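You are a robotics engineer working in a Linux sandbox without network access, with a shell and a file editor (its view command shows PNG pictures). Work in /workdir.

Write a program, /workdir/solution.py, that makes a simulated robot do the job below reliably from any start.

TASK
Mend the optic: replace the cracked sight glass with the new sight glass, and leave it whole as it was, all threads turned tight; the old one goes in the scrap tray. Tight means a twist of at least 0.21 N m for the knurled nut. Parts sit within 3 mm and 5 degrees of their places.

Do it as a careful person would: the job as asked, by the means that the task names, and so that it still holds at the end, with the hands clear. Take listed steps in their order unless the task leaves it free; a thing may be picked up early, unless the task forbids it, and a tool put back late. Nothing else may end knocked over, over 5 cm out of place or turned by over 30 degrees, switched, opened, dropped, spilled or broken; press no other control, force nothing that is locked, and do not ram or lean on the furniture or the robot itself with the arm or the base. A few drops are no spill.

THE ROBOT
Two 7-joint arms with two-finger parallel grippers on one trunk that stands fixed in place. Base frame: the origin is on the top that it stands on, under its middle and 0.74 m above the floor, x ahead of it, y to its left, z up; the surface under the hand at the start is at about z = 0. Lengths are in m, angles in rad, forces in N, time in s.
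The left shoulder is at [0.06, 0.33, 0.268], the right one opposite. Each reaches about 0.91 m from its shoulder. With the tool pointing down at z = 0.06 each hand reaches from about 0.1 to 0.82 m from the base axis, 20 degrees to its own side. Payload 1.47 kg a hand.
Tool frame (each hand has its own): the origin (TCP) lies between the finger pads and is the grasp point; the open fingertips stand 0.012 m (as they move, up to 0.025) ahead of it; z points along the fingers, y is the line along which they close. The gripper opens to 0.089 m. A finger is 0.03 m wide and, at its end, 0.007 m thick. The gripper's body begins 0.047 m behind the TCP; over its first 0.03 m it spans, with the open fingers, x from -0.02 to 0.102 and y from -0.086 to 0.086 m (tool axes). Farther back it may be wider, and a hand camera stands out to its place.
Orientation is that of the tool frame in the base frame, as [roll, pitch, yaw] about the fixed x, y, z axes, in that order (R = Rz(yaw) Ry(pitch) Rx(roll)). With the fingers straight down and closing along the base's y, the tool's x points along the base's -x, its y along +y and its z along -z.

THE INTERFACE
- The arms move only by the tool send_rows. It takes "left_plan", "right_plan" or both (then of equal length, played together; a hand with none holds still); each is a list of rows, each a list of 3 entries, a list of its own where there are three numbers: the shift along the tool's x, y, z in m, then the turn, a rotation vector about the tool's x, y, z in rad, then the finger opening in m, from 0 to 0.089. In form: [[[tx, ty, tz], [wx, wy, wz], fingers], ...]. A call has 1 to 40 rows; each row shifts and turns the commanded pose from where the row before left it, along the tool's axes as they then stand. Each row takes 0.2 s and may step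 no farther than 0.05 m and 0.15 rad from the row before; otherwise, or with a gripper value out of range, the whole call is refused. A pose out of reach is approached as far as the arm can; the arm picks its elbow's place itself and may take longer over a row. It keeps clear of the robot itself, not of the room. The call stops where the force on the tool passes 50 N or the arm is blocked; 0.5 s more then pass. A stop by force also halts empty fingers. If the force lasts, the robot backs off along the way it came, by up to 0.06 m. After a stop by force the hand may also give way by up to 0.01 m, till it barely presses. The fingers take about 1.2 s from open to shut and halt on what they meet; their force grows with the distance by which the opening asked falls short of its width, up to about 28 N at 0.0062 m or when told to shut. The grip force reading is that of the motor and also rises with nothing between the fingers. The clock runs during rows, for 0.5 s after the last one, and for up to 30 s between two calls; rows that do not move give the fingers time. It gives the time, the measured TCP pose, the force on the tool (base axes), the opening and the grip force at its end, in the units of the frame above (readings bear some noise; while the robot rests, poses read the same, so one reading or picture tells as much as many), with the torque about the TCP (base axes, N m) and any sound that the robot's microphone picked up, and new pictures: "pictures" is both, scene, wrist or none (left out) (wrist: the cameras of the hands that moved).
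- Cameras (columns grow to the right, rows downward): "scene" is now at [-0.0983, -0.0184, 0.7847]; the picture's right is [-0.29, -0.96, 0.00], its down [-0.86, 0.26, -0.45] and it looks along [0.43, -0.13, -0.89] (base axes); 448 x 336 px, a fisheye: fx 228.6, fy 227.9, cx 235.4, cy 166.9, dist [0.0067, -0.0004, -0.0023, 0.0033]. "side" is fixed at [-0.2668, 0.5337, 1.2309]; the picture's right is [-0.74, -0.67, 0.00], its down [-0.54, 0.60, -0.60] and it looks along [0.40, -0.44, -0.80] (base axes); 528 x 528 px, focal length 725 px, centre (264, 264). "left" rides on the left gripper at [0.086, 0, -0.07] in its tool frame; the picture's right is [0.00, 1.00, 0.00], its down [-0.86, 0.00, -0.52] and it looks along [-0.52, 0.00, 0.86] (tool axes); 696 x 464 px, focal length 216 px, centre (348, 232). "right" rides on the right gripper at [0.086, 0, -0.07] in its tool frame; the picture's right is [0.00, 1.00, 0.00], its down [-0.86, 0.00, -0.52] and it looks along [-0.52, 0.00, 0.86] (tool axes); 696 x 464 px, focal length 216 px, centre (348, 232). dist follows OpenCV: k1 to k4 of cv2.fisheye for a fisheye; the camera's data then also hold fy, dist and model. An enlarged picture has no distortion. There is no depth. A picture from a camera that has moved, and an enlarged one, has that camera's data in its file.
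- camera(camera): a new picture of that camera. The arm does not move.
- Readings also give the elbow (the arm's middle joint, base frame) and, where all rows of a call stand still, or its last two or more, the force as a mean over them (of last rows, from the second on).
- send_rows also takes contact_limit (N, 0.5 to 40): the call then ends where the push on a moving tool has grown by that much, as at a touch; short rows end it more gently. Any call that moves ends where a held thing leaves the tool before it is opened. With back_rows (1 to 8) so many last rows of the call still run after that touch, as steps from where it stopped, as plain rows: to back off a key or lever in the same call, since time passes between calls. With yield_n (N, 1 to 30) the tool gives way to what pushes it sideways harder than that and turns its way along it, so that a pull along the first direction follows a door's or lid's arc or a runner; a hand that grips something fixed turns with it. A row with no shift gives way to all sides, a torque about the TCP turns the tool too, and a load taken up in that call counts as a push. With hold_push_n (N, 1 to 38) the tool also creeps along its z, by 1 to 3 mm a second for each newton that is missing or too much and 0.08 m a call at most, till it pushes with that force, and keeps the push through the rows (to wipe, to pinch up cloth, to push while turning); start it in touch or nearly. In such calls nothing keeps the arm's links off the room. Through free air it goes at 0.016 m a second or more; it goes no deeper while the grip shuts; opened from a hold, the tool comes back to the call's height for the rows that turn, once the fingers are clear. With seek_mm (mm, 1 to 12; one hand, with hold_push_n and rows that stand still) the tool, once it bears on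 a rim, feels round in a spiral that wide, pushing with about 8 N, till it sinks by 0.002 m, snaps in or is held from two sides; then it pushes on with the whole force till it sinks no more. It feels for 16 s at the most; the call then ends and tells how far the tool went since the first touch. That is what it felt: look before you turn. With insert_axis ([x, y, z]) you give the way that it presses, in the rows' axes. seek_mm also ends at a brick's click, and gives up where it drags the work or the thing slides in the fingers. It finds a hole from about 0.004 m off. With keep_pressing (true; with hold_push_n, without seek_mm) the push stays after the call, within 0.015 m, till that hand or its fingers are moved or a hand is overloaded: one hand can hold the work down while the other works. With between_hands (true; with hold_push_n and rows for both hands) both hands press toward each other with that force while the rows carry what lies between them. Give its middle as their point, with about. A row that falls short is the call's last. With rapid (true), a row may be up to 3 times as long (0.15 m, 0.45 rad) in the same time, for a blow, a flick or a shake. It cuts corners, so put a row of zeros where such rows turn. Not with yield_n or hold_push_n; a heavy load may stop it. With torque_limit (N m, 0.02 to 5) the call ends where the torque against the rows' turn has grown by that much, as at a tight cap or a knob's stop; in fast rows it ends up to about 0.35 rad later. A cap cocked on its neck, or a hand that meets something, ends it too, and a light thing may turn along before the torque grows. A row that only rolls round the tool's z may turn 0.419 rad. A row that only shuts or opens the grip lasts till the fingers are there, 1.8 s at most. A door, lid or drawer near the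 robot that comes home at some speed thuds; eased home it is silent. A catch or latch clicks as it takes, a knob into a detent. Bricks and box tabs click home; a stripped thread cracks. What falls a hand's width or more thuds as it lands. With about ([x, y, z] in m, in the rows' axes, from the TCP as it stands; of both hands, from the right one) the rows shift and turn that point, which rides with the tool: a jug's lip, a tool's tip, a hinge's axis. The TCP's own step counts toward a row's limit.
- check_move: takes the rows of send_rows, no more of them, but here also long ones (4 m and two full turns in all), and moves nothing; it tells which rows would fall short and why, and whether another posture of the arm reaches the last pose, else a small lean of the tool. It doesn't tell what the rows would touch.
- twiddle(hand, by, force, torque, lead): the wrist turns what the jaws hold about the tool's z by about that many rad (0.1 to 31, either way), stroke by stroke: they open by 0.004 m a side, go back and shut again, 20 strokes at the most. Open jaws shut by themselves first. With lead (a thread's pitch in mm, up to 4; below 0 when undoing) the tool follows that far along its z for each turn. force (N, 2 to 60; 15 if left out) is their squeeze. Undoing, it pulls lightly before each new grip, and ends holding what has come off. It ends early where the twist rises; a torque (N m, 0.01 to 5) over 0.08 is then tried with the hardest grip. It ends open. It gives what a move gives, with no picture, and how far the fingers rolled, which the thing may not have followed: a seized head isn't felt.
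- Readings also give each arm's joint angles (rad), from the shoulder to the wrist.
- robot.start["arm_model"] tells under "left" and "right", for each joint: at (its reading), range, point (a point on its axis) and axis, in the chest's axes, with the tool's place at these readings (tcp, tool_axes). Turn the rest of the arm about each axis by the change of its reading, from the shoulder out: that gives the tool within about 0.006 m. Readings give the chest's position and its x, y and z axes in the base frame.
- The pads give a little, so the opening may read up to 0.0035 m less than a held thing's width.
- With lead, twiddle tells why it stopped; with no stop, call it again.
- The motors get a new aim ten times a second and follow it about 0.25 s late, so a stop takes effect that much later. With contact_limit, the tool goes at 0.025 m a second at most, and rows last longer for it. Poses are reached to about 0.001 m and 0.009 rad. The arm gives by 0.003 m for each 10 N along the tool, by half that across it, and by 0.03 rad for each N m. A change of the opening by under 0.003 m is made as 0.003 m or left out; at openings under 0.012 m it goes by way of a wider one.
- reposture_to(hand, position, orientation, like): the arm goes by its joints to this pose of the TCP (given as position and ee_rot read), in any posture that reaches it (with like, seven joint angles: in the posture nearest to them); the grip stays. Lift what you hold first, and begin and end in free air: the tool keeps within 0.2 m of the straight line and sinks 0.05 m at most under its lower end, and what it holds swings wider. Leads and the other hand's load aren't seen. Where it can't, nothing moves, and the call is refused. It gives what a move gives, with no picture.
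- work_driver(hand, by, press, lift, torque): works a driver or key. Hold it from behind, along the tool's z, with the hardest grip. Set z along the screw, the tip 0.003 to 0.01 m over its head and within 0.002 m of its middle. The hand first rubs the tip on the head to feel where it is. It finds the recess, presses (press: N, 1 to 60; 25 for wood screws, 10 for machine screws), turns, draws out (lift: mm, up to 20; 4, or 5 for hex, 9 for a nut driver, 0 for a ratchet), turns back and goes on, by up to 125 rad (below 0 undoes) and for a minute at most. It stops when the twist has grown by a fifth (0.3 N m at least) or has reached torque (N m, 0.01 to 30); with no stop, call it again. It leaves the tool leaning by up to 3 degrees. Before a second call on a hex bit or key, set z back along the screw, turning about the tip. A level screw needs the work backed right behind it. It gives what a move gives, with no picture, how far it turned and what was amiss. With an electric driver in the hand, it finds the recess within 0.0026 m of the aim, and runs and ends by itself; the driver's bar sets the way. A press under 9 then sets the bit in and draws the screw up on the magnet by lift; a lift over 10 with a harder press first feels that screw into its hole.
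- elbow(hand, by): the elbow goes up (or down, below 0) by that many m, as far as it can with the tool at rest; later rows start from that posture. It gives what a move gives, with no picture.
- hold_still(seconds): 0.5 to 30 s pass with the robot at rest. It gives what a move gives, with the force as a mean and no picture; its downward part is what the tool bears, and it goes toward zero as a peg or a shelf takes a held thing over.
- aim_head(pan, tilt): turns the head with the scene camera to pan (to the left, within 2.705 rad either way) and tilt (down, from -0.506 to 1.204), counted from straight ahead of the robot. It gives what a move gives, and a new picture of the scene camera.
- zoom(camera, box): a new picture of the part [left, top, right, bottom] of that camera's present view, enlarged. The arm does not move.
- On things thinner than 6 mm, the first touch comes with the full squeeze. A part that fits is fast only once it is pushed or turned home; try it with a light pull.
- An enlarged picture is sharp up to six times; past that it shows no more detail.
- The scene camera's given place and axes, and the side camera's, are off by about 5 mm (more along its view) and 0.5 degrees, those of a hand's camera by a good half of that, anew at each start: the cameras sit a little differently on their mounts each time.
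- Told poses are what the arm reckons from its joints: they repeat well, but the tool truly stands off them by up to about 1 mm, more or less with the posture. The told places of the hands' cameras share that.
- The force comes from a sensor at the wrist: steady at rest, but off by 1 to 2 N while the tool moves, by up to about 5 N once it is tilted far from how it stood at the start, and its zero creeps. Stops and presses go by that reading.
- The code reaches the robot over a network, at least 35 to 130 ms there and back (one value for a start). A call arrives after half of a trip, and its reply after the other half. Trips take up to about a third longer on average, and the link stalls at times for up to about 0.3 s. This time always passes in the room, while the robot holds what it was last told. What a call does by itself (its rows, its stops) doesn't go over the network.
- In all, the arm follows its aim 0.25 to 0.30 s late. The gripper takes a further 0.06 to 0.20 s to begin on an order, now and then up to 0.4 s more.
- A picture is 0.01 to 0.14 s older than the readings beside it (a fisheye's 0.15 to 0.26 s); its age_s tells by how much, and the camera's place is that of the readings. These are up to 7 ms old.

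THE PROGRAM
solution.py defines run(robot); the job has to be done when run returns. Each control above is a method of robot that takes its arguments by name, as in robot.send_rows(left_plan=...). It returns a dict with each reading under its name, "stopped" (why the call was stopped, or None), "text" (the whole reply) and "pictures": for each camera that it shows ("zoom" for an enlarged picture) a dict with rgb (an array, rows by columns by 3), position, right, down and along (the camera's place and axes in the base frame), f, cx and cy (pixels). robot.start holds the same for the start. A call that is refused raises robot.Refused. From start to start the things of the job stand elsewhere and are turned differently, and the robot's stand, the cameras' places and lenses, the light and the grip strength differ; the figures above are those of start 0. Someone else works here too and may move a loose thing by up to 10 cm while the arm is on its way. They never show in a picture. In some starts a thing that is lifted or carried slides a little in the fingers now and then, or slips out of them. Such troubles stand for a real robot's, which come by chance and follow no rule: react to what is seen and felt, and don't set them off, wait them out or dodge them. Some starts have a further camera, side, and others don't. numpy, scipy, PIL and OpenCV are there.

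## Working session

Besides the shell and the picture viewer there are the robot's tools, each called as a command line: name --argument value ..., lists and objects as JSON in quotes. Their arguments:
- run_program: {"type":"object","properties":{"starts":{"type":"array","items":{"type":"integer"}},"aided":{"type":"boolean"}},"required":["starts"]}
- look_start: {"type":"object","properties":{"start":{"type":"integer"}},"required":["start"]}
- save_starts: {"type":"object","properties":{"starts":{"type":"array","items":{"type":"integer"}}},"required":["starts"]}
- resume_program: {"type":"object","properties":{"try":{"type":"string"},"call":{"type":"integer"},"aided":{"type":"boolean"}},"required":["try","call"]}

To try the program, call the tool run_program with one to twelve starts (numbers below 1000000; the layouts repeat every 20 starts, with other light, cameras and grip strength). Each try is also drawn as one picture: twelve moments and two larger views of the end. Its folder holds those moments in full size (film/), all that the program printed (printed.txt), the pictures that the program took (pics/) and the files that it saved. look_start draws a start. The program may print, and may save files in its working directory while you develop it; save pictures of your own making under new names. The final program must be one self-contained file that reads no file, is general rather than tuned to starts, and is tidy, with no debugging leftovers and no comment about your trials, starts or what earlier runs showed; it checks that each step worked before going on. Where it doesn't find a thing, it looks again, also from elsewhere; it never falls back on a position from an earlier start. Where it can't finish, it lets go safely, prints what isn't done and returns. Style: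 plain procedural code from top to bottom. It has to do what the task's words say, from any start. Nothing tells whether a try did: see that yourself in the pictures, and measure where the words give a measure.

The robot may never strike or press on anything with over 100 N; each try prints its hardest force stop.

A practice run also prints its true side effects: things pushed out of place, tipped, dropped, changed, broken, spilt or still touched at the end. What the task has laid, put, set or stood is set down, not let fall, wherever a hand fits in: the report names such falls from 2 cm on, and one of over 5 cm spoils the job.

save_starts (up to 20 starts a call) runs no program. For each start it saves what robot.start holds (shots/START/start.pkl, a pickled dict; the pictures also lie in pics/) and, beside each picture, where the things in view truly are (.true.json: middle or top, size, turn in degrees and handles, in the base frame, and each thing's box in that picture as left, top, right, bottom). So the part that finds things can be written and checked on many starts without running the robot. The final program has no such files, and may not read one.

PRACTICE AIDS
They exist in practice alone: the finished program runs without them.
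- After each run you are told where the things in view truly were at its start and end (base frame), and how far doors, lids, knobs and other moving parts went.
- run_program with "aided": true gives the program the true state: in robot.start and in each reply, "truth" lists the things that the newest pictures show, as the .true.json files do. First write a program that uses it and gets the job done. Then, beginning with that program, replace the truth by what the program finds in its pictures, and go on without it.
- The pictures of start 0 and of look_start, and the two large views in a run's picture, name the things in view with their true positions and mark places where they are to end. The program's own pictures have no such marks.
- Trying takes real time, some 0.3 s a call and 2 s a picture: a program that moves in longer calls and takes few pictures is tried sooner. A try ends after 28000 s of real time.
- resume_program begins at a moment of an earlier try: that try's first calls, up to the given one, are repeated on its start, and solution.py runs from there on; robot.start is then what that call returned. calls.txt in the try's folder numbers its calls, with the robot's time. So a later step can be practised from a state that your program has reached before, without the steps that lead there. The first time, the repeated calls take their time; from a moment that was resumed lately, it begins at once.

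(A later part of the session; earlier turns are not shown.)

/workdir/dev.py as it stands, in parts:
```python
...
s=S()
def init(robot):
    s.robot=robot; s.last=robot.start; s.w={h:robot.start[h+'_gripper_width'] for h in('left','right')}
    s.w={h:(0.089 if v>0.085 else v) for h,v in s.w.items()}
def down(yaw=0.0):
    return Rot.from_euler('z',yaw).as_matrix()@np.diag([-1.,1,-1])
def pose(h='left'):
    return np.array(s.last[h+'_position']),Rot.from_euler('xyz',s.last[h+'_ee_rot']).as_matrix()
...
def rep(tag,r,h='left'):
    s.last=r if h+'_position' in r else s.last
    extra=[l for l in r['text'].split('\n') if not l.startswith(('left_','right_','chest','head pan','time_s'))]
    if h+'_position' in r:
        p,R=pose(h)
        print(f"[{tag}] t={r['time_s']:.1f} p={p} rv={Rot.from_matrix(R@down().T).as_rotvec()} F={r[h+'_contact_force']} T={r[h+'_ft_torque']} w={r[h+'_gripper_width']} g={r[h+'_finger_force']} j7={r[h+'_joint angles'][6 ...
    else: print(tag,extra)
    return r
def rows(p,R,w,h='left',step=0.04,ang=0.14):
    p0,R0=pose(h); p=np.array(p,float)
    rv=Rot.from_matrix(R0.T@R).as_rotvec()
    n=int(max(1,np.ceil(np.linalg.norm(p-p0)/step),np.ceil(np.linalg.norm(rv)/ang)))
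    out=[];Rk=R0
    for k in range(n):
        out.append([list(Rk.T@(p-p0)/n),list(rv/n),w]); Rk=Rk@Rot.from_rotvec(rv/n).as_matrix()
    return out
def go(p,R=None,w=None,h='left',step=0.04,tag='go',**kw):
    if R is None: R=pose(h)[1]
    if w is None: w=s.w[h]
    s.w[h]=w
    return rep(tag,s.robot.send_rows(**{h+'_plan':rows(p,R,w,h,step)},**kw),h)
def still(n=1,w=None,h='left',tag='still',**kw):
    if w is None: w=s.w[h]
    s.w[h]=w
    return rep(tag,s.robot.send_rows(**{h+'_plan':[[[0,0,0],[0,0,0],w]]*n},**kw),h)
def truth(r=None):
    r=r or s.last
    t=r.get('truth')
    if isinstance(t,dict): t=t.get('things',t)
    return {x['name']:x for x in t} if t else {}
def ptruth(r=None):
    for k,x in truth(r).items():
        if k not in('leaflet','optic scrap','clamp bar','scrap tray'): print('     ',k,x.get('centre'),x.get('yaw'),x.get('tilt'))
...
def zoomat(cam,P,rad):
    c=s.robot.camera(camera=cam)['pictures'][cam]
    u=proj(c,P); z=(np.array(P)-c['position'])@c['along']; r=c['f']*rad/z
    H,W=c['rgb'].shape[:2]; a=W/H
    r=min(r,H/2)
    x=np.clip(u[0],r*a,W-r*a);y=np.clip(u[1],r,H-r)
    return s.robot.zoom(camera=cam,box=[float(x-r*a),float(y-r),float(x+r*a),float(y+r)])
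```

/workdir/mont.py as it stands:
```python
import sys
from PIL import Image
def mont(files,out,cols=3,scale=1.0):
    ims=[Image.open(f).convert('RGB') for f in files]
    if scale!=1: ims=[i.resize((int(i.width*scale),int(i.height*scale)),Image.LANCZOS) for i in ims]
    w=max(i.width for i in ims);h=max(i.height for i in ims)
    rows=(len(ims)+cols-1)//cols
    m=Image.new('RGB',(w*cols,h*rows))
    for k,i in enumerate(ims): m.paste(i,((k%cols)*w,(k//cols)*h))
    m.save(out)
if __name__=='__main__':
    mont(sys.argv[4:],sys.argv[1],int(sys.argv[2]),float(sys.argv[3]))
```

resume_program --try "003_start15" --call 19 --aided true

```text
start 15: the program ran to its end; ended at 292 s after 14 calls; force stops 0; side effects: optic nut is still touched; picture: runs/004_start15/film.png
truly, at the start (base frame, m): new sight glass middle [0.182, -0.034, 0.019], turned 148.0 degrees; top seal middle [0.305, 0.07, 0.116], turned -90.0 degrees; optic head middle [0.305, 0.07, 0.132], turned -90.0 degrees; knurled nut middle [0.305, 0.07, 0.16], turned -90.0 degrees; cork middle [0.305, 0.07, 0.168], turned -90.0 degrees; cracked sight glass middle [0.305, 0.07, 0.095], turned -90.0 degrees; optic scrap top [0.325, -0.176, 0.004], turned 84.0 degrees; leaflet middle [0.524, 0.199, 0.133], turned -94.0 degrees; scrap tray middle [0.325, -0.176, 0.015], turned 84.0 degrees
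truly, at the end (base frame, m): new sight glass middle [0.182, -0.034, 0.019], turned 148.0 degrees; top seal middle [0.305, 0.07, 0.116], turned -90.0 degrees; optic head middle [0.305, 0.07, 0.132], turned -89.0 degrees; knurled nut middle [0.305, 0.07, 0.201], turned 131.0 degrees; cork middle [0.305, 0.07, 0.209], turned 131.0 degrees; cracked sight glass middle [0.305, 0.07, 0.095], turned -90.0 degrees; optic scrap top [0.325, -0.176, 0.004], turned 84.0 degrees; leaflet middle [0.524, 0.199, 0.133], turned -94.0 degrees; scrap tray middle [0.325, -0.176, 0.015], turned 84.0 degrees
[tw] t=141.5 p=[0.3048 0.0692 0.1719] rv=[ 0.0059 -0.0038 -0.5636] F=[-0.2, -0.2, -0.3] T=[0.03, -0.03, 0.0] w=0.0446 g=0.1 j7=3.046 stop=None ['fingers rolled: -15.708', 'strokes: 6']
real 65.83362078666687
      new sight glass [0.182, -0.034, 0.019] 148.0 0
      top seal [0.305, 0.07, 0.116] -90.0 0
      optic head [0.305, 0.07, 0.132] -89.0 0
      knurled nut [0.305, 0.07, 0.164] 43.0 0
      cork [0.305, 0.07, 0.172] 43.0 0
      cracked sight glass [0.305, 0.07, 0.095] -90.0 0
[tw] t=226.2 p=[0.3052 0.0691 0.1751] rv=[-0.0225 -0.0186  2.9806] F=[-0.4, -0.4, -0.5] T=[0.07, -0.04, 0.01] w=0.0436 g=0.0 j7=0.518 stop=None ['fingers rolled: -14.015', 'strokes: 7']
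real 82.01503992080688
      new sight glass [0.182, -0.034, 0.019] 148.0 0
      top seal [0.305, 0.07, 0.116] -90.0 0
      optic head [0.305, 0.07, 0.132] -89.0 0
      knurled nut [0.305, 0.07, 0.166] 88.0 0
      cork [0.305, 0.07, 0.174] 88.0 0
      cracked sight glass [0.305, 0.07, 0.095] -90.0 0
[tw] t=289.5 p=[0.3053 0.0691 0.1752] rv=[-0.0129 -0.0158  2.7836] F=[-0.4, -0.6, -0.5] T=[0.1, -0.05, 0.01] w=0.0449 g=0.1 j7=0.339 stop=None ['fingers rolled: -6.126', 'strokes: 7']
real 43.58816337585449
      new sight glass [0.182, -0.034, 0.019] 148.0 0
      top seal [0.305, 0.07, 0.116] -90.0 0
      optic head [0.305, 0.07, 0.132] -89.0 0
      knurled nut [0.305, 0.07, 0.166] 131.0 0
      cork [0.305, 0.07, 0.174] 131.0 0
      cracked sight glass [0.305, 0.07, 0.095] -90.0 0
[go] t=292.0 p=[0.3052 0.0698 0.2148] rv=[-0.0129 -0.0158  2.7836] F=[-0.5, -0.8, -1.2] T=[0.12, -0.05, 0.01] w=0.03 g=24.6 j7=0.326 stop=None ["left joints allow a turn about the tool's z of: [3.665, -3.316]"]
      new sight glass [0.182, -0.034, 0.019] 148.0 0
      top seal [0.305, 0.07, 0.116] -90.0 0
      optic head [0.305, 0.07, 0.132] -89.0 0
      knurled nut [0.305, 0.07, 0.201] 131.0 0
      cork [0.305, 0.07, 0.209] 131.0 0
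      cracked sight glass [0.305, 0.07, 0.095] -90.0 0
```

```bash
cd /workdir; d=$(ls -d runs/* | tail -1); cat $d/printed.txt; python3 mont.py v/a.png 3 1 $(ls $d/pics/*zoom*.png | tail -3)
```

```text
[tw] t=141.5 p=[0.3048 0.0692 0.1719] rv=[ 0.0059 -0.0038 -0.5636] F=[-0.2, -0.2, -0.3] T=[0.03, -0.03, 0.0] w=0.0446 g=0.1 j7=3.046 stop=None ['fingers rolled: -15.708', 'strokes: 6']
real 65.83362078666687
      new sight glass [0.182, -0.034, 0.019] 148.0 0
      top seal [0.305, 0.07, 0.116] -90.0 0
      optic head [0.305, 0.07, 0.132] -89.0 0
      knurled nut [0.305, 0.07, 0.164] 43.0 0
      cork [0.305, 0.07, 0.172] 43.0 0
      cracked sight glass [0.305, 0.07, 0.095] -90.0 0
[tw] t=226.2 p=[0.3052 0.0691 0.1751] rv=[-0.0225 -0.0186  2.9806] F=[-0.4, -0.4, -0.5] T=[0.07, -0.04, 0.01] w=0.0436 g=0.0 j7=0.518 stop=None ['fingers rolled: -14.015', 'strokes: 7']
real 82.01503992080688
      new sight glass [0.182, -0.034, 0.019] 148.0 0
      top seal [0.305, 0.07, 0.116] -90.0 0
      optic head [0.305, 0.07, 0.132] -89.0 0
      knurled nut [0.305, 0.07, 0.166] 88.0 0
      cork [0.305, 0.07, 0.174] 88.0 0
      cracked sight glass [0.305, 0.07, 0.095] -90.0 0
[tw] t=289.5 p=[0.3053 0.0691 0.1752] rv=[-0.0129 -0.0158  2.7836] F=[-0.4, -0.6, -0.5] T=[0.1, -0.05, 0.01] w=0.0449 g=0.1 j7=0.339 stop=None ['fingers rolled: -6.126', 'strokes: 7']
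real 43.58816337585449
      new sight glass [0.182, -0.034, 0.019] 148.0 0
      top seal [0.305, 0.07, 0.116] -90.0 0
      optic head [0.305, 0.07, 0.132] -89.0 0
      knurled nut [0.305, 0.07, 0.166] 131.0 0
      cork [0.305, 0.07, 0.174] 131.0 0
      cracked sight glass [0.305, 0.07, 0.095] -90.0 0
[go] t=292.0 p=[0.3052 0.0698 0.2148] rv=[-0.0129 -0.0158  2.7836] F=[-0.5, -0.8, -1.2] T=[0.12, -0.05, 0.01] w=0.03 g=24.6 j7=0.326 stop=None ["left joints allow a turn about the tool's z of: [3.665, -3.316]"]
      new sight glass [0.182, -0.034, 0.019] 148.0 0
      top seal [0.305, 0.07, 0.116] -90.0 0
      optic head [0.305, 0.07, 0.132] -89.0 0
      knurled nut [0.305, 0.07, 0.201] 131.0 0
      cork [0.305, 0.07, 0.209] 131.0 0
      cracked sight glass [0.305, 0.07, 0.095] -90.0 0
```

View /workdir/v/a.png

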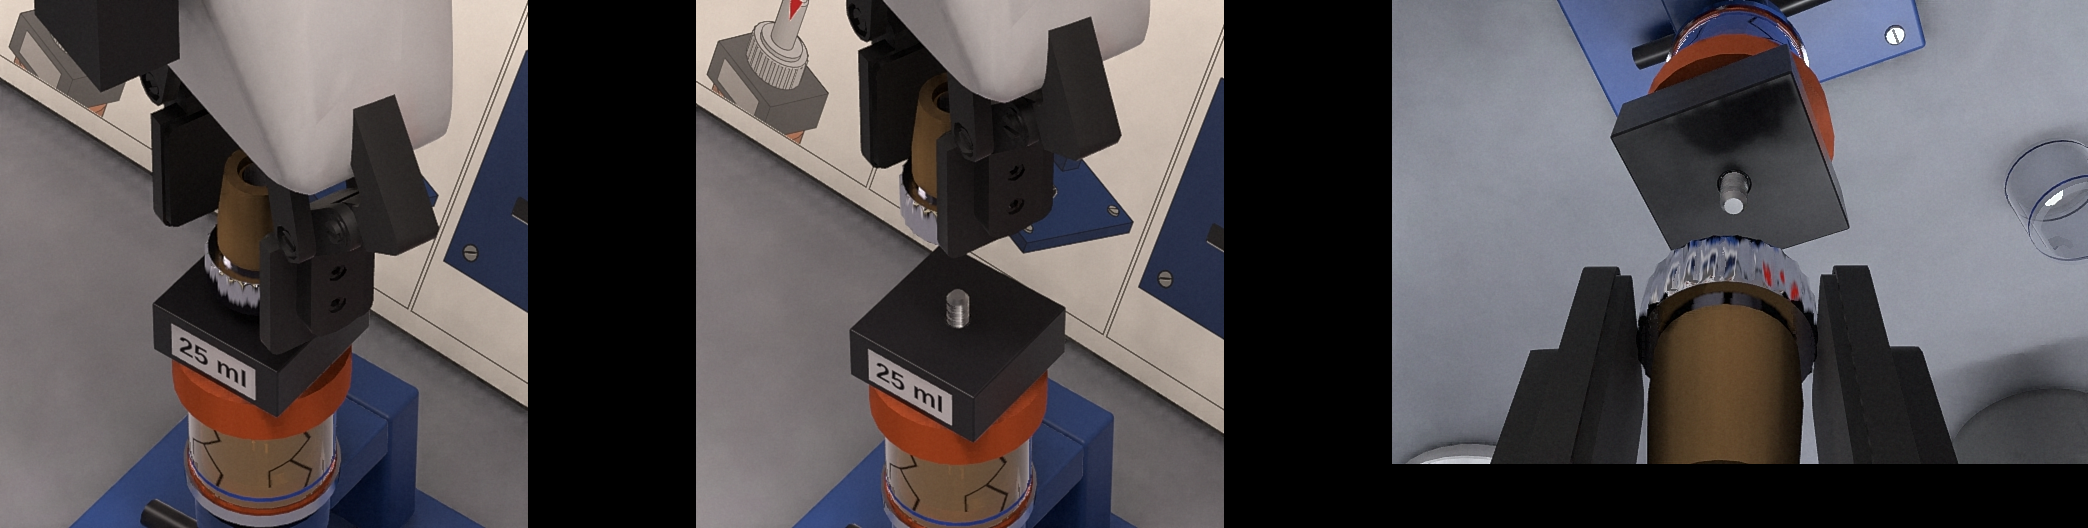

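```bash
cd /workdir; cat runs/004_start15/calls.txt | tail -16
```

```text
18 42.4 s zoom
19 67.2 s twiddle
20 141.5 s twiddle
21 141.6 s camera
22 141.6 s zoom
23 226.2 s twiddle
24 226.3 s camera
25 226.3 s zoom
26 289.5 s twiddle
27 289.6 s camera
28 289.6 s zoom
29 292.0 s send_rows
30 292.1 s camera
31 292.1 s zoom
32 292.2 s camera
33 292.3 s zoom
```

```bash
cd /workdir; cat > solution.py <<'EOF'
import sys,time; sys.path.insert(0,'/workdir')
from dev import *
def put(xy,zt,w):
    p,R=pose()
    go([*xy,p[2]],down())
    go([*xy,zt+0.008],down())
    go([*xy,zt-0.004],down(),contact_limit=3,step=0.003,tag='touch')
    still(1,w=w)
    go([*xy,0.12],down())
    z=zoomat('left',[*xy,0.01],0.05); ptruth(z)
    go([*xy,0.21],down())
def run(robot):
    init(robot); s.w['left']=0.02
    A=np.array([0.305,0.07])
    go([*A,0.215],down())
    put([0.33,0.21],0.028,0.06)
    for name,zt,w,xy,zp in(('head',0.1495,0.042,[0.27,0.21],0.0265),('seal',0.134,0.045,[0.21,0.21],0.025),('glass',0.112,0.04,[0.325,-0.176],0.04)):
        go([*A,0.21],down(),w=0.07)
        z=zoomat('left',[*A,0.13],0.045)
        go([*A,zt],down(),step=0.02)
        still(2)
        still(1,w=w-0.012)
        z=zoomat('left',[*A,zt-0.015],0.045)
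        for k in range(4):
            go([*A,zt+0.002*(k+1)],down(),tag='pull')
        z=zoomat('side',[*A,0.12],0.07); ptruth(z)
        go([*A,0.21],down(),step=0.01)
        z=zoomat('side',[*A,0.14],0.07); ptruth(z)
        z=zoomat('left',[*A,0.19],0.045)
        put(xy,zp,0.07)
    go([*A,0.18],down(),w=0.07)
    z=zoomat('left',[*A,0.11],0.05)
    z=zoomat('side',[*A,0.1],0.07); ptruth(z)
EOF
```

```text
(no output)
```

resume_program --try "004_start15" --call 29 --aided true

```text
start 15: the program crashed; ended at 361 s after 85 calls; force stops 0; side effects: optic glass old is still touched; picture: runs/005_start15/film.png
truly, at the start (base frame, m): new sight glass middle [0.182, -0.034, 0.019], turned 148.0 degrees; top seal middle [0.305, 0.07, 0.116], turned -90.0 degrees; optic head middle [0.305, 0.07, 0.132], turned -90.0 degrees; knurled nut middle [0.305, 0.07, 0.16], turned -90.0 degrees; cork middle [0.305, 0.07, 0.168], turned -90.0 degrees; cracked sight glass middle [0.305, 0.07, 0.095], turned -90.0 degrees; optic scrap top [0.325, -0.176, 0.004], turned 84.0 degrees; leaflet middle [0.524, 0.199, 0.133], turned -94.0 degrees; scrap tray middle [0.325, -0.176, 0.015], turned 84.0 degrees
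truly, at the end (base frame, m): new sight glass middle [0.182, -0.034, 0.019], turned 148.0 degrees; top seal middle [0.21, 0.21, 0.007], turned -90.0 degrees; optic head middle [0.271, 0.21, 0.009], turned -90.0 degrees; knurled nut middle [0.329, 0.21, 0.019], turned -29.0 degrees; cork middle [0.329, 0.21, 0.027], turned -29.0 degrees; cracked sight glass middle [0.316, -0.072, 0.19], turned -91.0 degrees; optic scrap top [0.325, -0.176, 0.004], turned 84.0 degrees; scrap tray middle [0.325, -0.176, 0.015], turned 84.0 degrees; leaflet middle [0.524, 0.199, 0.133], turned -94.0 degrees
t joints allow a turn about the tool's z of: [1.571, -5.236]"]
      new sight glass [0.182, -0.034, 0.019] 148.0 0
      top seal [0.21, 0.21, 0.007] -90.0 0
      optic head [0.271, 0.21, 0.009] -90.0 0
      knurled nut [0.329, 0.21, 0.019] -29.0 0
      cork [0.329, 0.21, 0.027] -29.0 0
      cracked sight glass [0.305, 0.07, 0.103] -91.0 0
[go] t=358.2 p=[0.3041 0.0696 0.2106] rv=[-0.0036 -0.      0.0076] F=[-0.3, -0.7, -0.9] T=[0.1, -0.03, -0.01] w=0.0409 g=27.7 j7=-1.665 stop=None ["left joints allow a turn about the tool's z of: [1.745, -5.236]"]
      new sight glass [0.182, -0.034, 0.019] 148.0 0
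      top seal [0.21, 0.21, 0.007] -90.0 0
      optic head [0.271, 0.21, 0.009] -90.0 0
      knurled nut [0.329, 0.21, 0.019] -29.0 0
      cork [0.329, 0.21, 0.027] -29.0 0
      cracked sight glass [0.305, 0.07, 0.193] -90.0 0
[go] t=360.0 p=[ 0.3158 -0.0731  0.2093] rv=[ 0.0016 -0.003  -0.0016] F=[-0.3, -0.7, -0.7] T=[0.12, -0.04, 0.01] w=0.0409 g=28.0 j7=-1.635 stop=None ['left hand out of reach, approached as far as the arm can: row 5 (row 5: the arm would meet the other arm; short by 0.034 m and 0.0 rad)', "left joints allow a turn about the tool's z of: [1.745, -5.061]"]
[go] t=360.8 p=[ 0.316 -0.073  0.208] rv=[ 0.0016 -0.002  -0.0016] F=[-0.5, -0.8, -0.6] T=[0.14, -0.05, 0.01] w=0.0409 g=28.1 j7=-1.635 stop=None ['left hand out of reach, approached as far as the arm can: row 1 (row 1: the arm would meet the other arm; short by 0.037 m and 0.0 rad)', "left joints allow a turn about the tool's z of: [1.571, -5.061]"]
Traceback (most recent call last):
  File "solution.py", line 30, in run
    put(xy,zp,0.07)
    ~~~^^^^^^^^^^^^
  File "solution.py", line 7, in put
    go([*xy,zt-0.004],down(),contact_limit=3,step=0.003,tag='touch')
    ~~^^^^^^^^^^^^^^^^^^^^^^^^^^^^^^^^^^^^^^^^^^^^^^^^^^^^^^^^^^^^^^
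  File "/workdir/dev.py", line 34, in go
    return rep(tag,s.robot.send_rows(**{h+'_plan':rows(p,R,w,h,step)},**kw),h)
                   ~~~~~~~~~~~~~~~~~^^^^^^^^^^^^^^^^^^^^^^^^^^^^^^^^^^^^^^^
Refused: the rows must be a list of 1 to 40 entries
```

```bash
cd /workdir; grep -v '^      new' runs/005_start15/printed.txt | sed 's/\["left joints allow.*//' | grep -E 'pull|touch|still' | cut -c1-170; cat runs/005_start15/calls.txt | tail -n +29 | awk '{printf "%s:%s ", $1,$4}'; ls runs/005_start15/pics/*zoom*.png | xargs -n1 basename | tr '\n' ' '
```

```text
[touch] t=302.2 p=[0.3299 0.2102 0.0327] rv=[-0.0016 -0.001  -0.0004] F=[-0.2, -1.0, -0.3] T=[0.1, 0.0, -0.01] w=0.03 g=24.8 j7=-2.646 stop=stopped in row 3 (left hand): 
[still] t=303.6 p=[0.3299 0.2102 0.0327] rv=[-0.0016 -0.001  -0.0004] F=[-0.3, -0.9, -0.4] T=[0.14, -0.03, -0.01] w=0.0601 g=0.1 j7=-2.646 stop=None 
[still] t=311.2 p=[0.3049 0.0694 0.1494] rv=[0.0036 0.003  0.0006] F=[-0.6, -0.6, -0.6] T=[0.09, -0.07, 0.0] w=0.07 g=0.2 j7=-2.318 stop=None 
[still] t=312.7 p=[0.3049 0.0694 0.1494] rv=[0.0036 0.003  0.0006] F=[-0.6, -0.5, -0.3] T=[0.11, -0.07, 0.0] w=0.0419 g=28.3 j7=-2.318 stop=None 
[pull] t=313.6 p=[0.3051 0.0694 0.1514] rv=[0.0036 0.003  0.0006] F=[-0.3, -1.0, -1.0] T=[0.14, -0.03, 0.0] w=0.0419 g=28.0 j7=-2.318 stop=None 
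[pull] t=314.4 p=[0.3051 0.0702 0.1535] rv=[-0.0016 -0.003   0.0004] F=[-0.7, -1.9, -1.2] T=[0.11, -0.07, 0.02] w=0.0419 g=27.8 j7=-2.314 stop=None 
[pull] t=315.2 p=[0.3051 0.0701 0.1563] rv=[-0.0016 -0.005   0.0004] F=[-0.7, -0.9, -0.7] T=[0.15, -0.07, 0.01] w=0.0419 g=28.2 j7=-2.314 stop=None 
[pull] t=315.9 p=[0.3044 0.0701 0.1572] rv=[0.0016 0.003  0.0006] F=[-0.5, -1.0, -1.1] T=[0.12, -0.05, 0.01] w=0.0419 g=27.9 j7=-2.318 stop=None 
[touch] t=322.6 p=[0.2706 0.2098 0.0266] rv=[-0.0016 -0.      0.0056] F=[-0.3, -1.0, -0.1] T=[0.14, -0.02, 0.01] w=0.0419 g=28.0 j7=-2.487 stop=stopped in row 5 (left han
[still] t=323.9 p=[0.2706 0.2098 0.0266] rv=[-0.0016 -0.      0.0056] F=[-0.4, -0.9, -0.6] T=[0.14, -0.04, 0.0] w=0.07 g=0.1 j7=-2.487 stop=None 
[still] t=330.3 p=[0.3046 0.0703 0.1339] rv=[ 0.0036  0.003  -0.0016] F=[-0.4, -0.6, -0.5] T=[0.1, -0.05, 0.0] w=0.07 g=0.0 j7=-2.311 stop=None 
[still] t=331.7 p=[0.3046 0.07   0.1341] rv=[ 0.0026  0.003  -0.0016] F=[-0.6, -1.5, -0.2] T=[0.07, -0.05, 0.0] w=0.0488 g=28.0 j7=-2.313 stop=None 
[pull] t=332.6 p=[0.3046 0.0702 0.1357] rv=[-0.0016 -0.005  -0.0036] F=[-0.3, -1.3, -1.1] T=[0.08, -0.06, 0.02] w=0.0488 g=28.4 j7=-2.307 stop=None 
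[pull] t=333.4 p=[0.3047 0.0702 0.1376] rv=[0.0016 0.003  0.0066] F=[-0.5, -1.2, -1.0] T=[0.11, -0.06, 0.01] w=0.0488 g=27.6 j7=-2.304 stop=None 
[pull] t=334.1 p=[0.3051 0.0701 0.1408] rv=[ 0.0016  0.003  -0.0016] F=[-0.6, -1.1, -0.9] T=[0.13, -0.04, 0.01] w=0.0488 g=27.9 j7=-2.313 stop=None 
[pull] t=334.9 p=[0.3048 0.0697 0.1421] rv=[-0.0016 -0.005  -0.0036] F=[-1.1, -1.2, -0.7] T=[0.15, -0.05, 0.01] w=0.0488 g=28.4 j7=-2.307 stop=None 
[touch] t=342.8 p=[0.2101 0.2104 0.0253] rv=[ 0.0036 -0.002   0.0036] F=[-0.5, -0.5, 0.0] T=[0.09, -0.03, 0.01] w=0.0488 g=27.6 j7=-1.646 stop=stopped in row 5 (left hand
[still] t=344.0 p=[0.21   0.2104 0.0253] rv=[ 0.0036 -0.002   0.0036] F=[-0.5, -0.7, -0.8] T=[0.11, -0.04, 0.01] w=0.07 g=0.1 j7=-1.646 stop=None 
[still] t=351.0 p=[0.305  0.0702 0.1121] rv=[-0.0016 -0.      0.0066] F=[-0.5, -0.7, -0.5] T=[0.1, -0.05, 0.01] w=0.07 g=0.1 j7=-1.604 stop=None 
[still] t=352.5 p=[0.3052 0.0701 0.1123] rv=[-0.0016 -0.      0.0066] F=[-0.4, -0.8, -0.2] T=[0.1, -0.04, 0.01] w=0.0409 g=28.0 j7=-1.604 stop=None 
[pull] t=353.4 p=[0.3052 0.07   0.1133] rv=[-0.0016  0.     -0.0016] F=[-0.3, -0.8, -0.7] T=[0.12, -0.02, 0.01] w=0.0409 g=28.2 j7=-1.613 stop=None 
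[pull] t=354.2 p=[0.3051 0.0701 0.1166] rv=[-0.0016  0.     -0.0016] F=[-0.4, -0.7, -0.8] T=[0.1, -0.04, 0.0] w=0.0409 g=28.2 j7=-1.616 stop=None 
[pull] t=354.9 p=[0.3049 0.0701 0.1177] rv=[-0.0016  0.     -0.0016] F=[-0.4, -0.5, -0.9] T=[0.08, -0.04, 0.0] w=0.0409 g=27.6 j7=-1.616 stop=None 
[pull] t=355.7 p=[0.3048 0.0702 0.1201] rv=[ 0.0036 -0.002  -0.0016] F=[0.0, -0.1, -1.2] T=[0.05, 0.04, 0.02] w=0.0409 g=28.0 j7=-1.616 stop=None 
    go([*xy,zt-0.004],down(),contact_limit=3,step=0.003,tag='touch')
29:send_rows 30:send_rows 31:send_rows 32:send_rows 33:send_rows 34:send_rows 35:send_rows 36:camera 37:zoom 38:send_rows 39:send_rows 40:camera 41:zoom 42:send_rows 43:send_rows 44:send_rows 45:camera 46:zoom 47:send_rows 48:send_rows 49:send_rows 50:send_rows 51:camera 52:zoom 53:send_rows 54:camera 55:zoom 56:camera 57:zoom 58:send_rows 59:send_rows 60:send_rows 61:send_rows 62:send_rows 63:camera 64:zoom 65:send_rows 66:send_rows 67:camera 68:zoom 69:send_rows 70:send_rows 71:send_rows 72:camera 73:zoom 74:send_rows 75:send_rows 76:send_rows 77:send_rows 78:camera 79:zoom 80:send_rows 81:camera 82:zoom 83:camera 84:zoom 85:send_rows 86:send_rows 87:send_rows 88:send_rows 89:send_rows 90:camera 91:zoom 92:send_rows 93:send_rows 94:camera 95:zoom 96:send_rows 97:send_rows 98:send_rows 99:camera 100:zoom 101:send_rows 102:send_rows 103:send_rows 104:send_rows 105:camera 106:zoom 107:send_rows 108:camera 109:zoom 110:camera 111:zoom 112:send_rows 113:send_rows 047_zoom.png 051_zoom.png 056_zoom.png 062_zoom.png 065_zoom.png 067_zoom.png 075_zoom.png 079_zoom.png 084_zoom.png 090_zoom.png 093_zoom.png 095_zoom.png 103_zoom.png 107_zoom.png 112_zoom.png 118_zoom.png 122_zoom.png 124_zoom.png 
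```

```bash
cd /workdir; python3 mont.py v/a.png 4 0.7 $(for n in 047 051 056 067 075 079 084 095 103 107 122 124; do echo runs/005_start15/pics/${n}_zoom.png; done)
```

```text
(no output)
```

View /workdir/v/a.png

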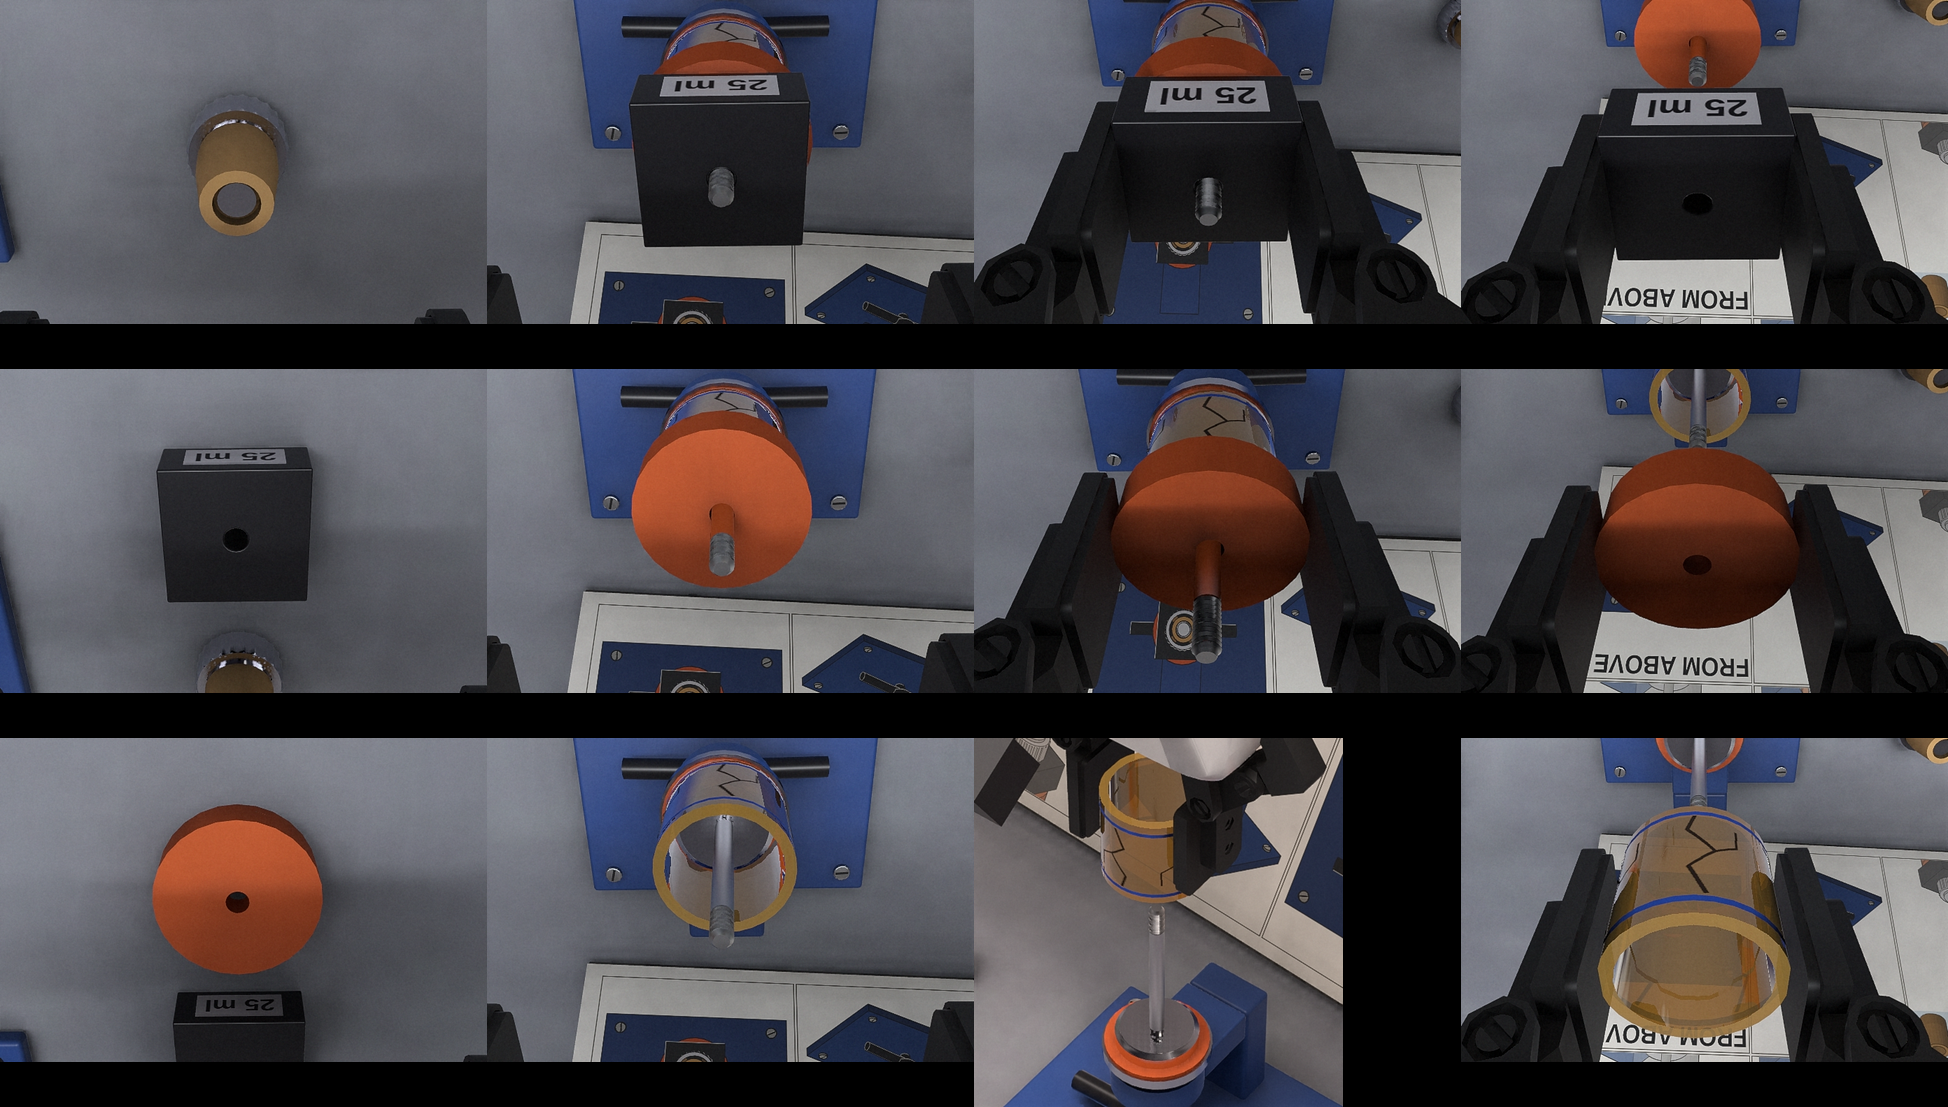

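```bash
cd /workdir; sed -i "s/if not l.startswith(('left_','right_','chest','head pan','time_s'))\]/if not l.startswith(('left_','right_','chest','head pan','time_s')) and (s.verbose or 'joints allow' not in l)]/; s/^s=S()/s=S(); s.verbose=False/" dev.py
cat > solution.py <<'EOF'
import sys,time; sys.path.insert(0,'/workdir')
from dev import *
def pt(z,names):
    T=truth(z); print('     ',[(n,T[n]['centre'],T[n]['yaw'],T[n]['tilt']) for n in names if n in T])
def run(robot):
    init(robot); s.w['left']=0.028
    A=np.array([0.305,0.07])
    go([0.25,-0.55,0.42],down(),h='right')
    r=robot.check_move(left_plan=rows([0.0,0.0,0.1],down(),0.028)); print(r)
    r=robot.check_move(left_plan=rows([0.325,-0.176,0.21],down(),0.028)); print(r)
    go([0.325,-0.176,0.21],down())
    go([0.325,-0.176,0.05],down())
    go([0.325,-0.176,0.025],down(),contact_limit=3,step=0.003,tag='touch')
    still(1,w=0.06)
    go([0.325,-0.176,0.15],down())
    z=zoomat('left',[0.325,-0.176,0.02],0.07)
    for name,xy,zp,w,zt in(('new sight glass',[0.182,-0.034],0.036,0.028,0.112),('top seal',[0.21,0.21],0.0255,0.036,0.134),('optic head',[0.2706,0.21],0.0268,0.03,0.1495),('knurled nut',[0.3295,0.21],0.027,0.018,0.174)):
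        p,R=pose()
        go([*p[:2],0.21],down(),w=0.07 if w>0.02 else 0.05)
        go([*xy,0.21],down())
        go([*xy,0.11],down())
        z=zoomat('left',[*xy,0.02],0.045)
        go([*xy,zp],down(),step=0.02)
        still(1,w=w)
        go([*xy,0.21],down())
        go([*A,0.21],down())
        z=zoomat('left',[*A,0.175],0.045); pt(z,[name])
        top=0.152+zp+0.004 if 'glass' not in name else zt+0.015
        go([*A,top],down())
        go([*A,zt-0.004],down(),contact_limit=4,step=0.003,tag='insert')
        z=zoomat('side',[*A,0.12],0.06); pt(z,[name])
        if name=='knurled nut': break
        still(1,w=0.07)
    s.verbose=True
    still(2)
EOF
```

```text
(no output)
```

resume_program --try "005_start15" --call 107 --aided true

```text
start 15: the program ran to its end; ended at 430 s after 74 calls; force stops 0; side effects: optic nut is still touched; picture: runs/006_start15/film.png
truly, at the start (base frame, m): new sight glass middle [0.182, -0.034, 0.019], turned 148.0 degrees; top seal middle [0.305, 0.07, 0.116], turned -90.0 degrees; optic head middle [0.305, 0.07, 0.132], turned -90.0 degrees; knurled nut middle [0.305, 0.07, 0.16], turned -90.0 degrees; cork middle [0.305, 0.07, 0.168], turned -90.0 degrees; cracked sight glass middle [0.305, 0.07, 0.095], turned -90.0 degrees; optic scrap top [0.325, -0.176, 0.004], turned 84.0 degrees; leaflet middle [0.524, 0.199, 0.133], turned -94.0 degrees; scrap tray middle [0.325, -0.176, 0.015], turned 84.0 degrees
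truly, at the end (base frame, m): new sight glass middle [0.305, 0.07, 0.095], turned 148.0 degrees; top seal middle [0.305, 0.07, 0.116], turned -92.0 degrees; optic head middle [0.305, 0.07, 0.132], turned -90.0 degrees; knurled nut middle [0.305, 0.07, 0.166], turned -28.0 degrees; cork middle [0.305, 0.07, 0.174], turned -28.0 degrees; cracked sight glass middle [0.326, -0.176, 0.023], turned -90.0 degrees; optic scrap top [0.325, -0.176, 0.004], turned 84.0 degrees; leaflet middle [0.524, 0.199, 0.133], turned -94.0 degrees; scrap tray middle [0.325, -0.176, 0.015], turned 84.0 degrees
d in row 13 (left hand): the force on the tool changed by as much as was asked; the commanded pose now lies on the row's line, as far along as the tool got ["stopped in row 13 (left hand): the force on the tool changed by as much as was asked; the commanded pose now lies on the row's line, as far along as the tool got"]
      [('optic head', [0.305, 0.07, 0.132], -90.0, 1)]
[still] t=416.3 p=[0.3054 0.0702 0.1508] rv=[-0.0006  0.005   0.0056] F=[-0.4, -0.3, -0.8] T=[0.05, -0.03, 0.0] w=0.07 g=0.0 j7=-1.775 stop=None []
[go] t=417.3 p=[0.3044 0.0712 0.2099] rv=[-0.0036 -0.004  -0.0056] F=[-0.5, -0.5, -1.0] T=[0.07, -0.05, 0.01] w=0.0502 g=0.0 j7=-1.799 stop=None []
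[go] t=418.7 p=[0.3288 0.2092 0.211 ] rv=[-0.0056 -0.002  -0.0036] F=[-0.8, -0.5, -1.0] T=[0.07, -0.1, 0.01] w=0.0502 g=0.1 j7=-2.004 stop=None []
[go] t=419.8 p=[0.3297 0.2111 0.11  ] rv=[0.0126 0.004  0.0056] F=[0.2, -1.0, -0.6] T=[0.15, 0.02, 0.01] w=0.0502 g=0.0 j7=-1.953 stop=None []
[go] t=421.5 p=[0.3299 0.21   0.0267] rv=[-0.0006 -0.005   0.0006] F=[-0.2, -0.6, -1.1] T=[0.11, -0.03, -0.02] w=0.0502 g=0.2 j7=-1.847 stop=None []
[still] t=422.9 p=[0.3294 0.21   0.0263] rv=[-0.0004 -0.005  -0.0036] F=[-0.5, -0.5, -0.9] T=[0.07, -0.06, 0.01] w=0.03 g=27.9 j7=-1.848 stop=None []
[go] t=424.5 p=[0.3305 0.2104 0.2101] rv=[-0.0006  0.002   0.0046] F=[-0.3, -0.5, -1.3] T=[0.08, -0.01, 0.01] w=0.03 g=28.4 j7=-2.007 stop=None []
[go] t=425.9 p=[0.3048 0.0694 0.2109] rv=[-0.0036 -0.002  -0.0016] F=[-0.1, -0.3, -1.1] T=[0.05, -0.01, 0.02] w=0.03 g=28.2 j7=-1.798 stop=None []
      [('knurled nut', [0.305, 0.07, 0.203], -28.0, 0)]
[go] t=426.8 p=[0.3051 0.0704 0.1828] rv=[ 0.0056  0.003  -0.0016] F=[-0.2, -0.7, -1.2] T=[0.12, -0.01, 0.02] w=0.03 g=28.5 j7=-1.799 stop=None []
[insert] t=428.4 p=[0.3047 0.0699 0.1735] rv=[-0.0036 -0.002  -0.0036] F=[-0.5, -0.4, -0.6] T=[0.1, -0.06, -0.01] w=0.03 g=28.1 j7=-1.798 stop=stopped in row 5 (left hand): the force on the tool changed by as much as was asked; the commanded pose now lies on the row's line, as far along as the tool got ["stopped in row 5 (left hand): the force on the tool changed by as much as was asked; the commanded pose now lies on the row's line, as far along as the tool got"]
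      [('knurled nut', [0.305, 0.07, 0.166], -28.0, 0)]
[still] t=429.5 p=[0.3047 0.0699 0.1735] rv=[-0.0036 -0.002  -0.0036] F=[-0.4, -0.5, -0.8] T=[0.11, -0.05, -0.01] w=0.03 g=27.6 j7=-1.798 stop=None ["left joints allow a turn about the tool's z of: [1.571, -5.411]"]
```

```bash
cd /workdir; d=$(ls -d runs/* | tail -1); echo $d; grep -v '^\[go\].*stop=None \[\]' $d/printed.txt | cut -c1-700; tail -2 $d/calls.txt
```

```text
runs/006_start15
{'stopped': None, 'text': "left hand would fall short: row 7, 8, 9 (row 7: the arm would meet the robot's body; short by 0.029 m and 0.0 rad; no clear posture reaches the last pose from here)", 'left hand would fall short': "row 7, 8, 9 (row 7: the arm would meet the robot's body; short by 0.029 m and 0.0 rad; no clear posture reaches the last pose from here)", 'truth': [{'name': 'new sight glass', 'centre': [0.182, -0.034, 0.019], 'size': [0.041, 0.041, 0.038], 'yaw': 148.0, 'tilt': 0, 'foot_top_z': [0.0, 0.038]}, {'name': 'top seal', 'centre': [0.21, 0.21, 0.007], 'size': [0.049, 0.049, 0.014], 'yaw': -90.0, 'tilt': 0, 'foot_top_z': [0.0, 0.014]}, {'name': 'optic head', 'centre': [0.271, 0
{'stopped': None, 'text': 'every row is in reach', 'every row is in reach': '', 'truth': [{'name': 'new sight glass', 'centre': [0.182, -0.034, 0.019], 'size': [0.041, 0.041, 0.038], 'yaw': 148.0, 'tilt': 0, 'foot_top_z': [0.0, 0.038]}, {'name': 'top seal', 'centre': [0.21, 0.21, 0.007], 'size': [0.049, 0.049, 0.014], 'yaw': -90.0, 'tilt': 0, 'foot_top_z': [0.0, 0.014]}, {'name': 'optic head', 'centre': [0.271, 0.21, 0.009], 'size': [0.042, 0.042, 0.018], 'yaw': -90.0, 'tilt': 0, 'foot_top_z': [0.0, 0.018]}, {'name': 'knurled nut', 'centre': [0.329, 0.21, 0.019], 'size': [0.03, 0.03, 0.038], 'yaw': -29.0, 'tilt': 0, 'foot_top_z': [0.0, 0.038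]}, {'name': 'cork', 'centre': [0.329, 0.21, 0.027]
[touch] t=368.0 p=[ 0.325  -0.1759  0.0392] rv=[0.0004 0.002  0.0056] F=[-0.4, -0.7, -0.2] T=[0.12, -0.05, 0.02] w=0.0409 g=28.2 j7=-2.318 stop=stopped in row 6 (left hand): the force on the tool changed by as much as was asked; the commanded pose now lies on the row's line, as far along as the tool got ["stopped in row 6 (left hand): the force on the tool changed by as much as was asked; the commanded pose now lies on the row's line, as far along as the tool got"]
[still] t=369.2 p=[ 0.325  -0.1759  0.0391] rv=[0.0004 0.002  0.0056] F=[-0.5, -0.8, -0.6] T=[0.12, -0.07, 0.02] w=0.0601 g=0.0 j7=-2.318 stop=None []
[still] t=377.8 p=[ 0.1818 -0.0337  0.0358] rv=[-0.0004  0.002   0.0016] F=[-0.7, -0.6, -0.2] T=[0.11, -0.06, 0.01] w=0.0409 g=27.7 j7=-1.997 stop=None []
      [('new sight glass', [0.306, 0.069, 0.194], 147.0, 0)]
[insert] t=384.2 p=[0.3052 0.0696 0.1121] rv=[-0.0016 -0.      0.0016] F=[-0.6, -0.5, 0.0] T=[0.14, -0.09, 0.01] w=0.0409 g=28.1 j7=-2.084 stop=stopped in row 7 (left hand): the force on the tool changed by as much as was asked; the commanded pose now lies on the row's line, as far along as the tool got ["stopped in row 7 (left hand): the force on the tool changed by as much as was asked; the commanded pose now lies on the row's line, as far along as the tool got"]
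      [('new sight glass', [0.305, 0.07, 0.095], 148.0, 0)]
[still] t=385.7 p=[0.3052 0.0696 0.1121] rv=[-0.0016 -0.      0.0016] F=[-0.7, -0.7, -0.5] T=[0.12, -0.09, 0.01] w=0.07 g=0.2 j7=-2.084 stop=None []
[still] t=393.2 p=[0.2102 0.2102 0.0259] rv=[-0.0036 -0.008  -0.0036] F=[-0.9, 0.0, 1.0] T=[0.08, -0.05, 0.0] w=0.0472 g=27.9 j7=-1.698 stop=None []
      [('top seal', [0.305, 0.07, 0.189], -90.0, 1)]
[insert] t=399.8 p=[0.305  0.0695 0.1593] rv=[-0.0016  0.003  -0.0056] F=[-1.0, 0.0, -0.1] T=[0.1, -0.06, 0.02] w=0.0472 g=27.5 j7=-1.77 stop=stopped in row 10 (left hand): the force on the tool changed by as much as was asked; the commanded pose now lies on the row's line, as far along as the tool got ["stopped in row 10 (left hand): the force on the tool changed by as much as was asked; the commanded pose now lies on the row's line, as far along as the tool got"]
      [('top seal', [0.304, 0.07, 0.14], -90.0, 1)]
[still] t=401.1 p=[0.3049 0.0699 0.1596] rv=[-0.0016  0.003  -0.0056] F=[-0.5, -0.4, -1.1] T=[0.06, -0.05, 0.01] w=0.0703 g=0.1 j7=-1.77 stop=None []
[still] t=407.8 p=[0.2712 0.2096 0.0277] rv=[ 0.0036 -0.003   0.0036] F=[-0.4, -0.3, -0.6] T=[0.04, -0.05, 0.01] w=0.0419 g=28.1 j7=-1.758 stop=None []
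      [('optic head', [0.306, 0.07, 0.191], -90.0, 0)]
[insert] t=414.8 p=[0.3054 0.0702 0.1509] rv=[-0.0006  0.005   0.0056] F=[-0.6, -0.4, -0.1] T=[0.08, -0.06, 0.01] w=0.0419 g=28.2 j7=-1.775 stop=stopped in row 13 (left hand): the force on the tool changed by as much as was asked; the commanded pose now lies on the row's line, as far along as the tool got ["stopped in row 13 (left hand): the force on the tool changed by as much as was asked; the commanded pose now lies on the row's line, as far along as the tool got"]
      [('optic head', [0.305, 0.07, 0.132], -90.0, 1)]
[still] t=416.3 p=[0.3054 0.0702 0.1508] rv=[-0.0006  0.005   0.0056] F=[-0.4, -0.3, -0.8] T=[0.05, -0.03, 0.0] w=0.07 g=0.0 j7=-1.775 stop=None []
[still] t=422.9 p=[0.3294 0.21   0.0263] rv=[-0.0004 -0.005  -0.0036] F=[-0.5, -0.5, -0.9] T=[0.07, -0.06, 0.01] w=0.03 g=27.9 j7=-1.848 stop=None []
      [('knurled nut', [0.305, 0.07, 0.203], -28.0, 0)]
[insert] t=428.4 p=[0.3047 0.0699 0.1735] rv=[-0.0036 -0.002  -0.0036] F=[-0.5, -0.4, -0.6] T=[0.1, -0.06, -0.01] w=0.03 g=28.1 j7=-1.798 stop=stopped in row 5 (left hand): the force on the tool changed by as much as was asked; the commanded pose now lies on the row's line, as far along as the tool got ["stopped in row 5 (left hand): the force on the tool changed by as much as was asked; the commanded pose now lies on the row's line, as far along as the tool got"]
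      [('knurled nut', [0.305, 0.07, 0.166], -28.0, 0)]
[still] t=429.5 p=[0.3047 0.0699 0.1735] rv=[-0.0036 -0.002  -0.0036] F=[-0.4, -0.5, -0.8] T=[0.11, -0.05, -0.01] w=0.03 g=27.6 j7=-1.798 stop=None ["left joints allow a turn about the tool's z of: [1.571, -5.411]"]
180 428.5 s zoom
181 429.5 s send_rows
```

```bash
cd /workdir; sed -i "s/stop={r\['stopped'\]}\",extra)/stop={(r['stopped'] or '')[:60]}\",[e[:150] for e in extra if not e.startswith('stopped in')])/" dev.py
cat > solution.py <<'EOF'
import sys,time; sys.path.insert(0,'/workdir')
from dev import *
def pt(names=('knurled nut','optic head','top seal')):
    T=truth(s.robot.camera(camera='side')); print('     ',[(n,T[n]['centre'][2],T[n]['yaw'],T[n]['tilt']) for n in names if n in T])
def roll(a,w,per=0.41,lead=0.0,**kw):
    n=int(np.ceil(abs(a)/per)); s.w['left']=w
    return rep('roll',s.robot.send_rows(left_plan=[[[0,0,lead*a/n/6.283],[0,0,a/n],w]]*n,**kw))
def run(robot):
    init(robot); s.w['left']=0.018
    A=np.array([0.305,0.07])
    r=roll(1.0,0.018,lead=0.001,torque_limit=0.1); pt()
    for k in range(9):
        still(1,w=0.04)
        j=s.last['left_joint angles'][6]
        roll(-(2.7-j),0.04)
        still(1,w=0.018)
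        t=time.time()
        r=roll(5.4,0.018,per=0.41 if k<4 else 0.15,lead=0.001,torque_limit=0.08); pt()
        print(time.time()-t, r['text'] if r['stopped'] else '')
        if r['stopped']: break
    for k in range(12):
        r=roll(0.03,0.018); pt()
        if abs(r['left_ft_torque'][2])>0.4: break
EOF
```

```text
(no output)
```

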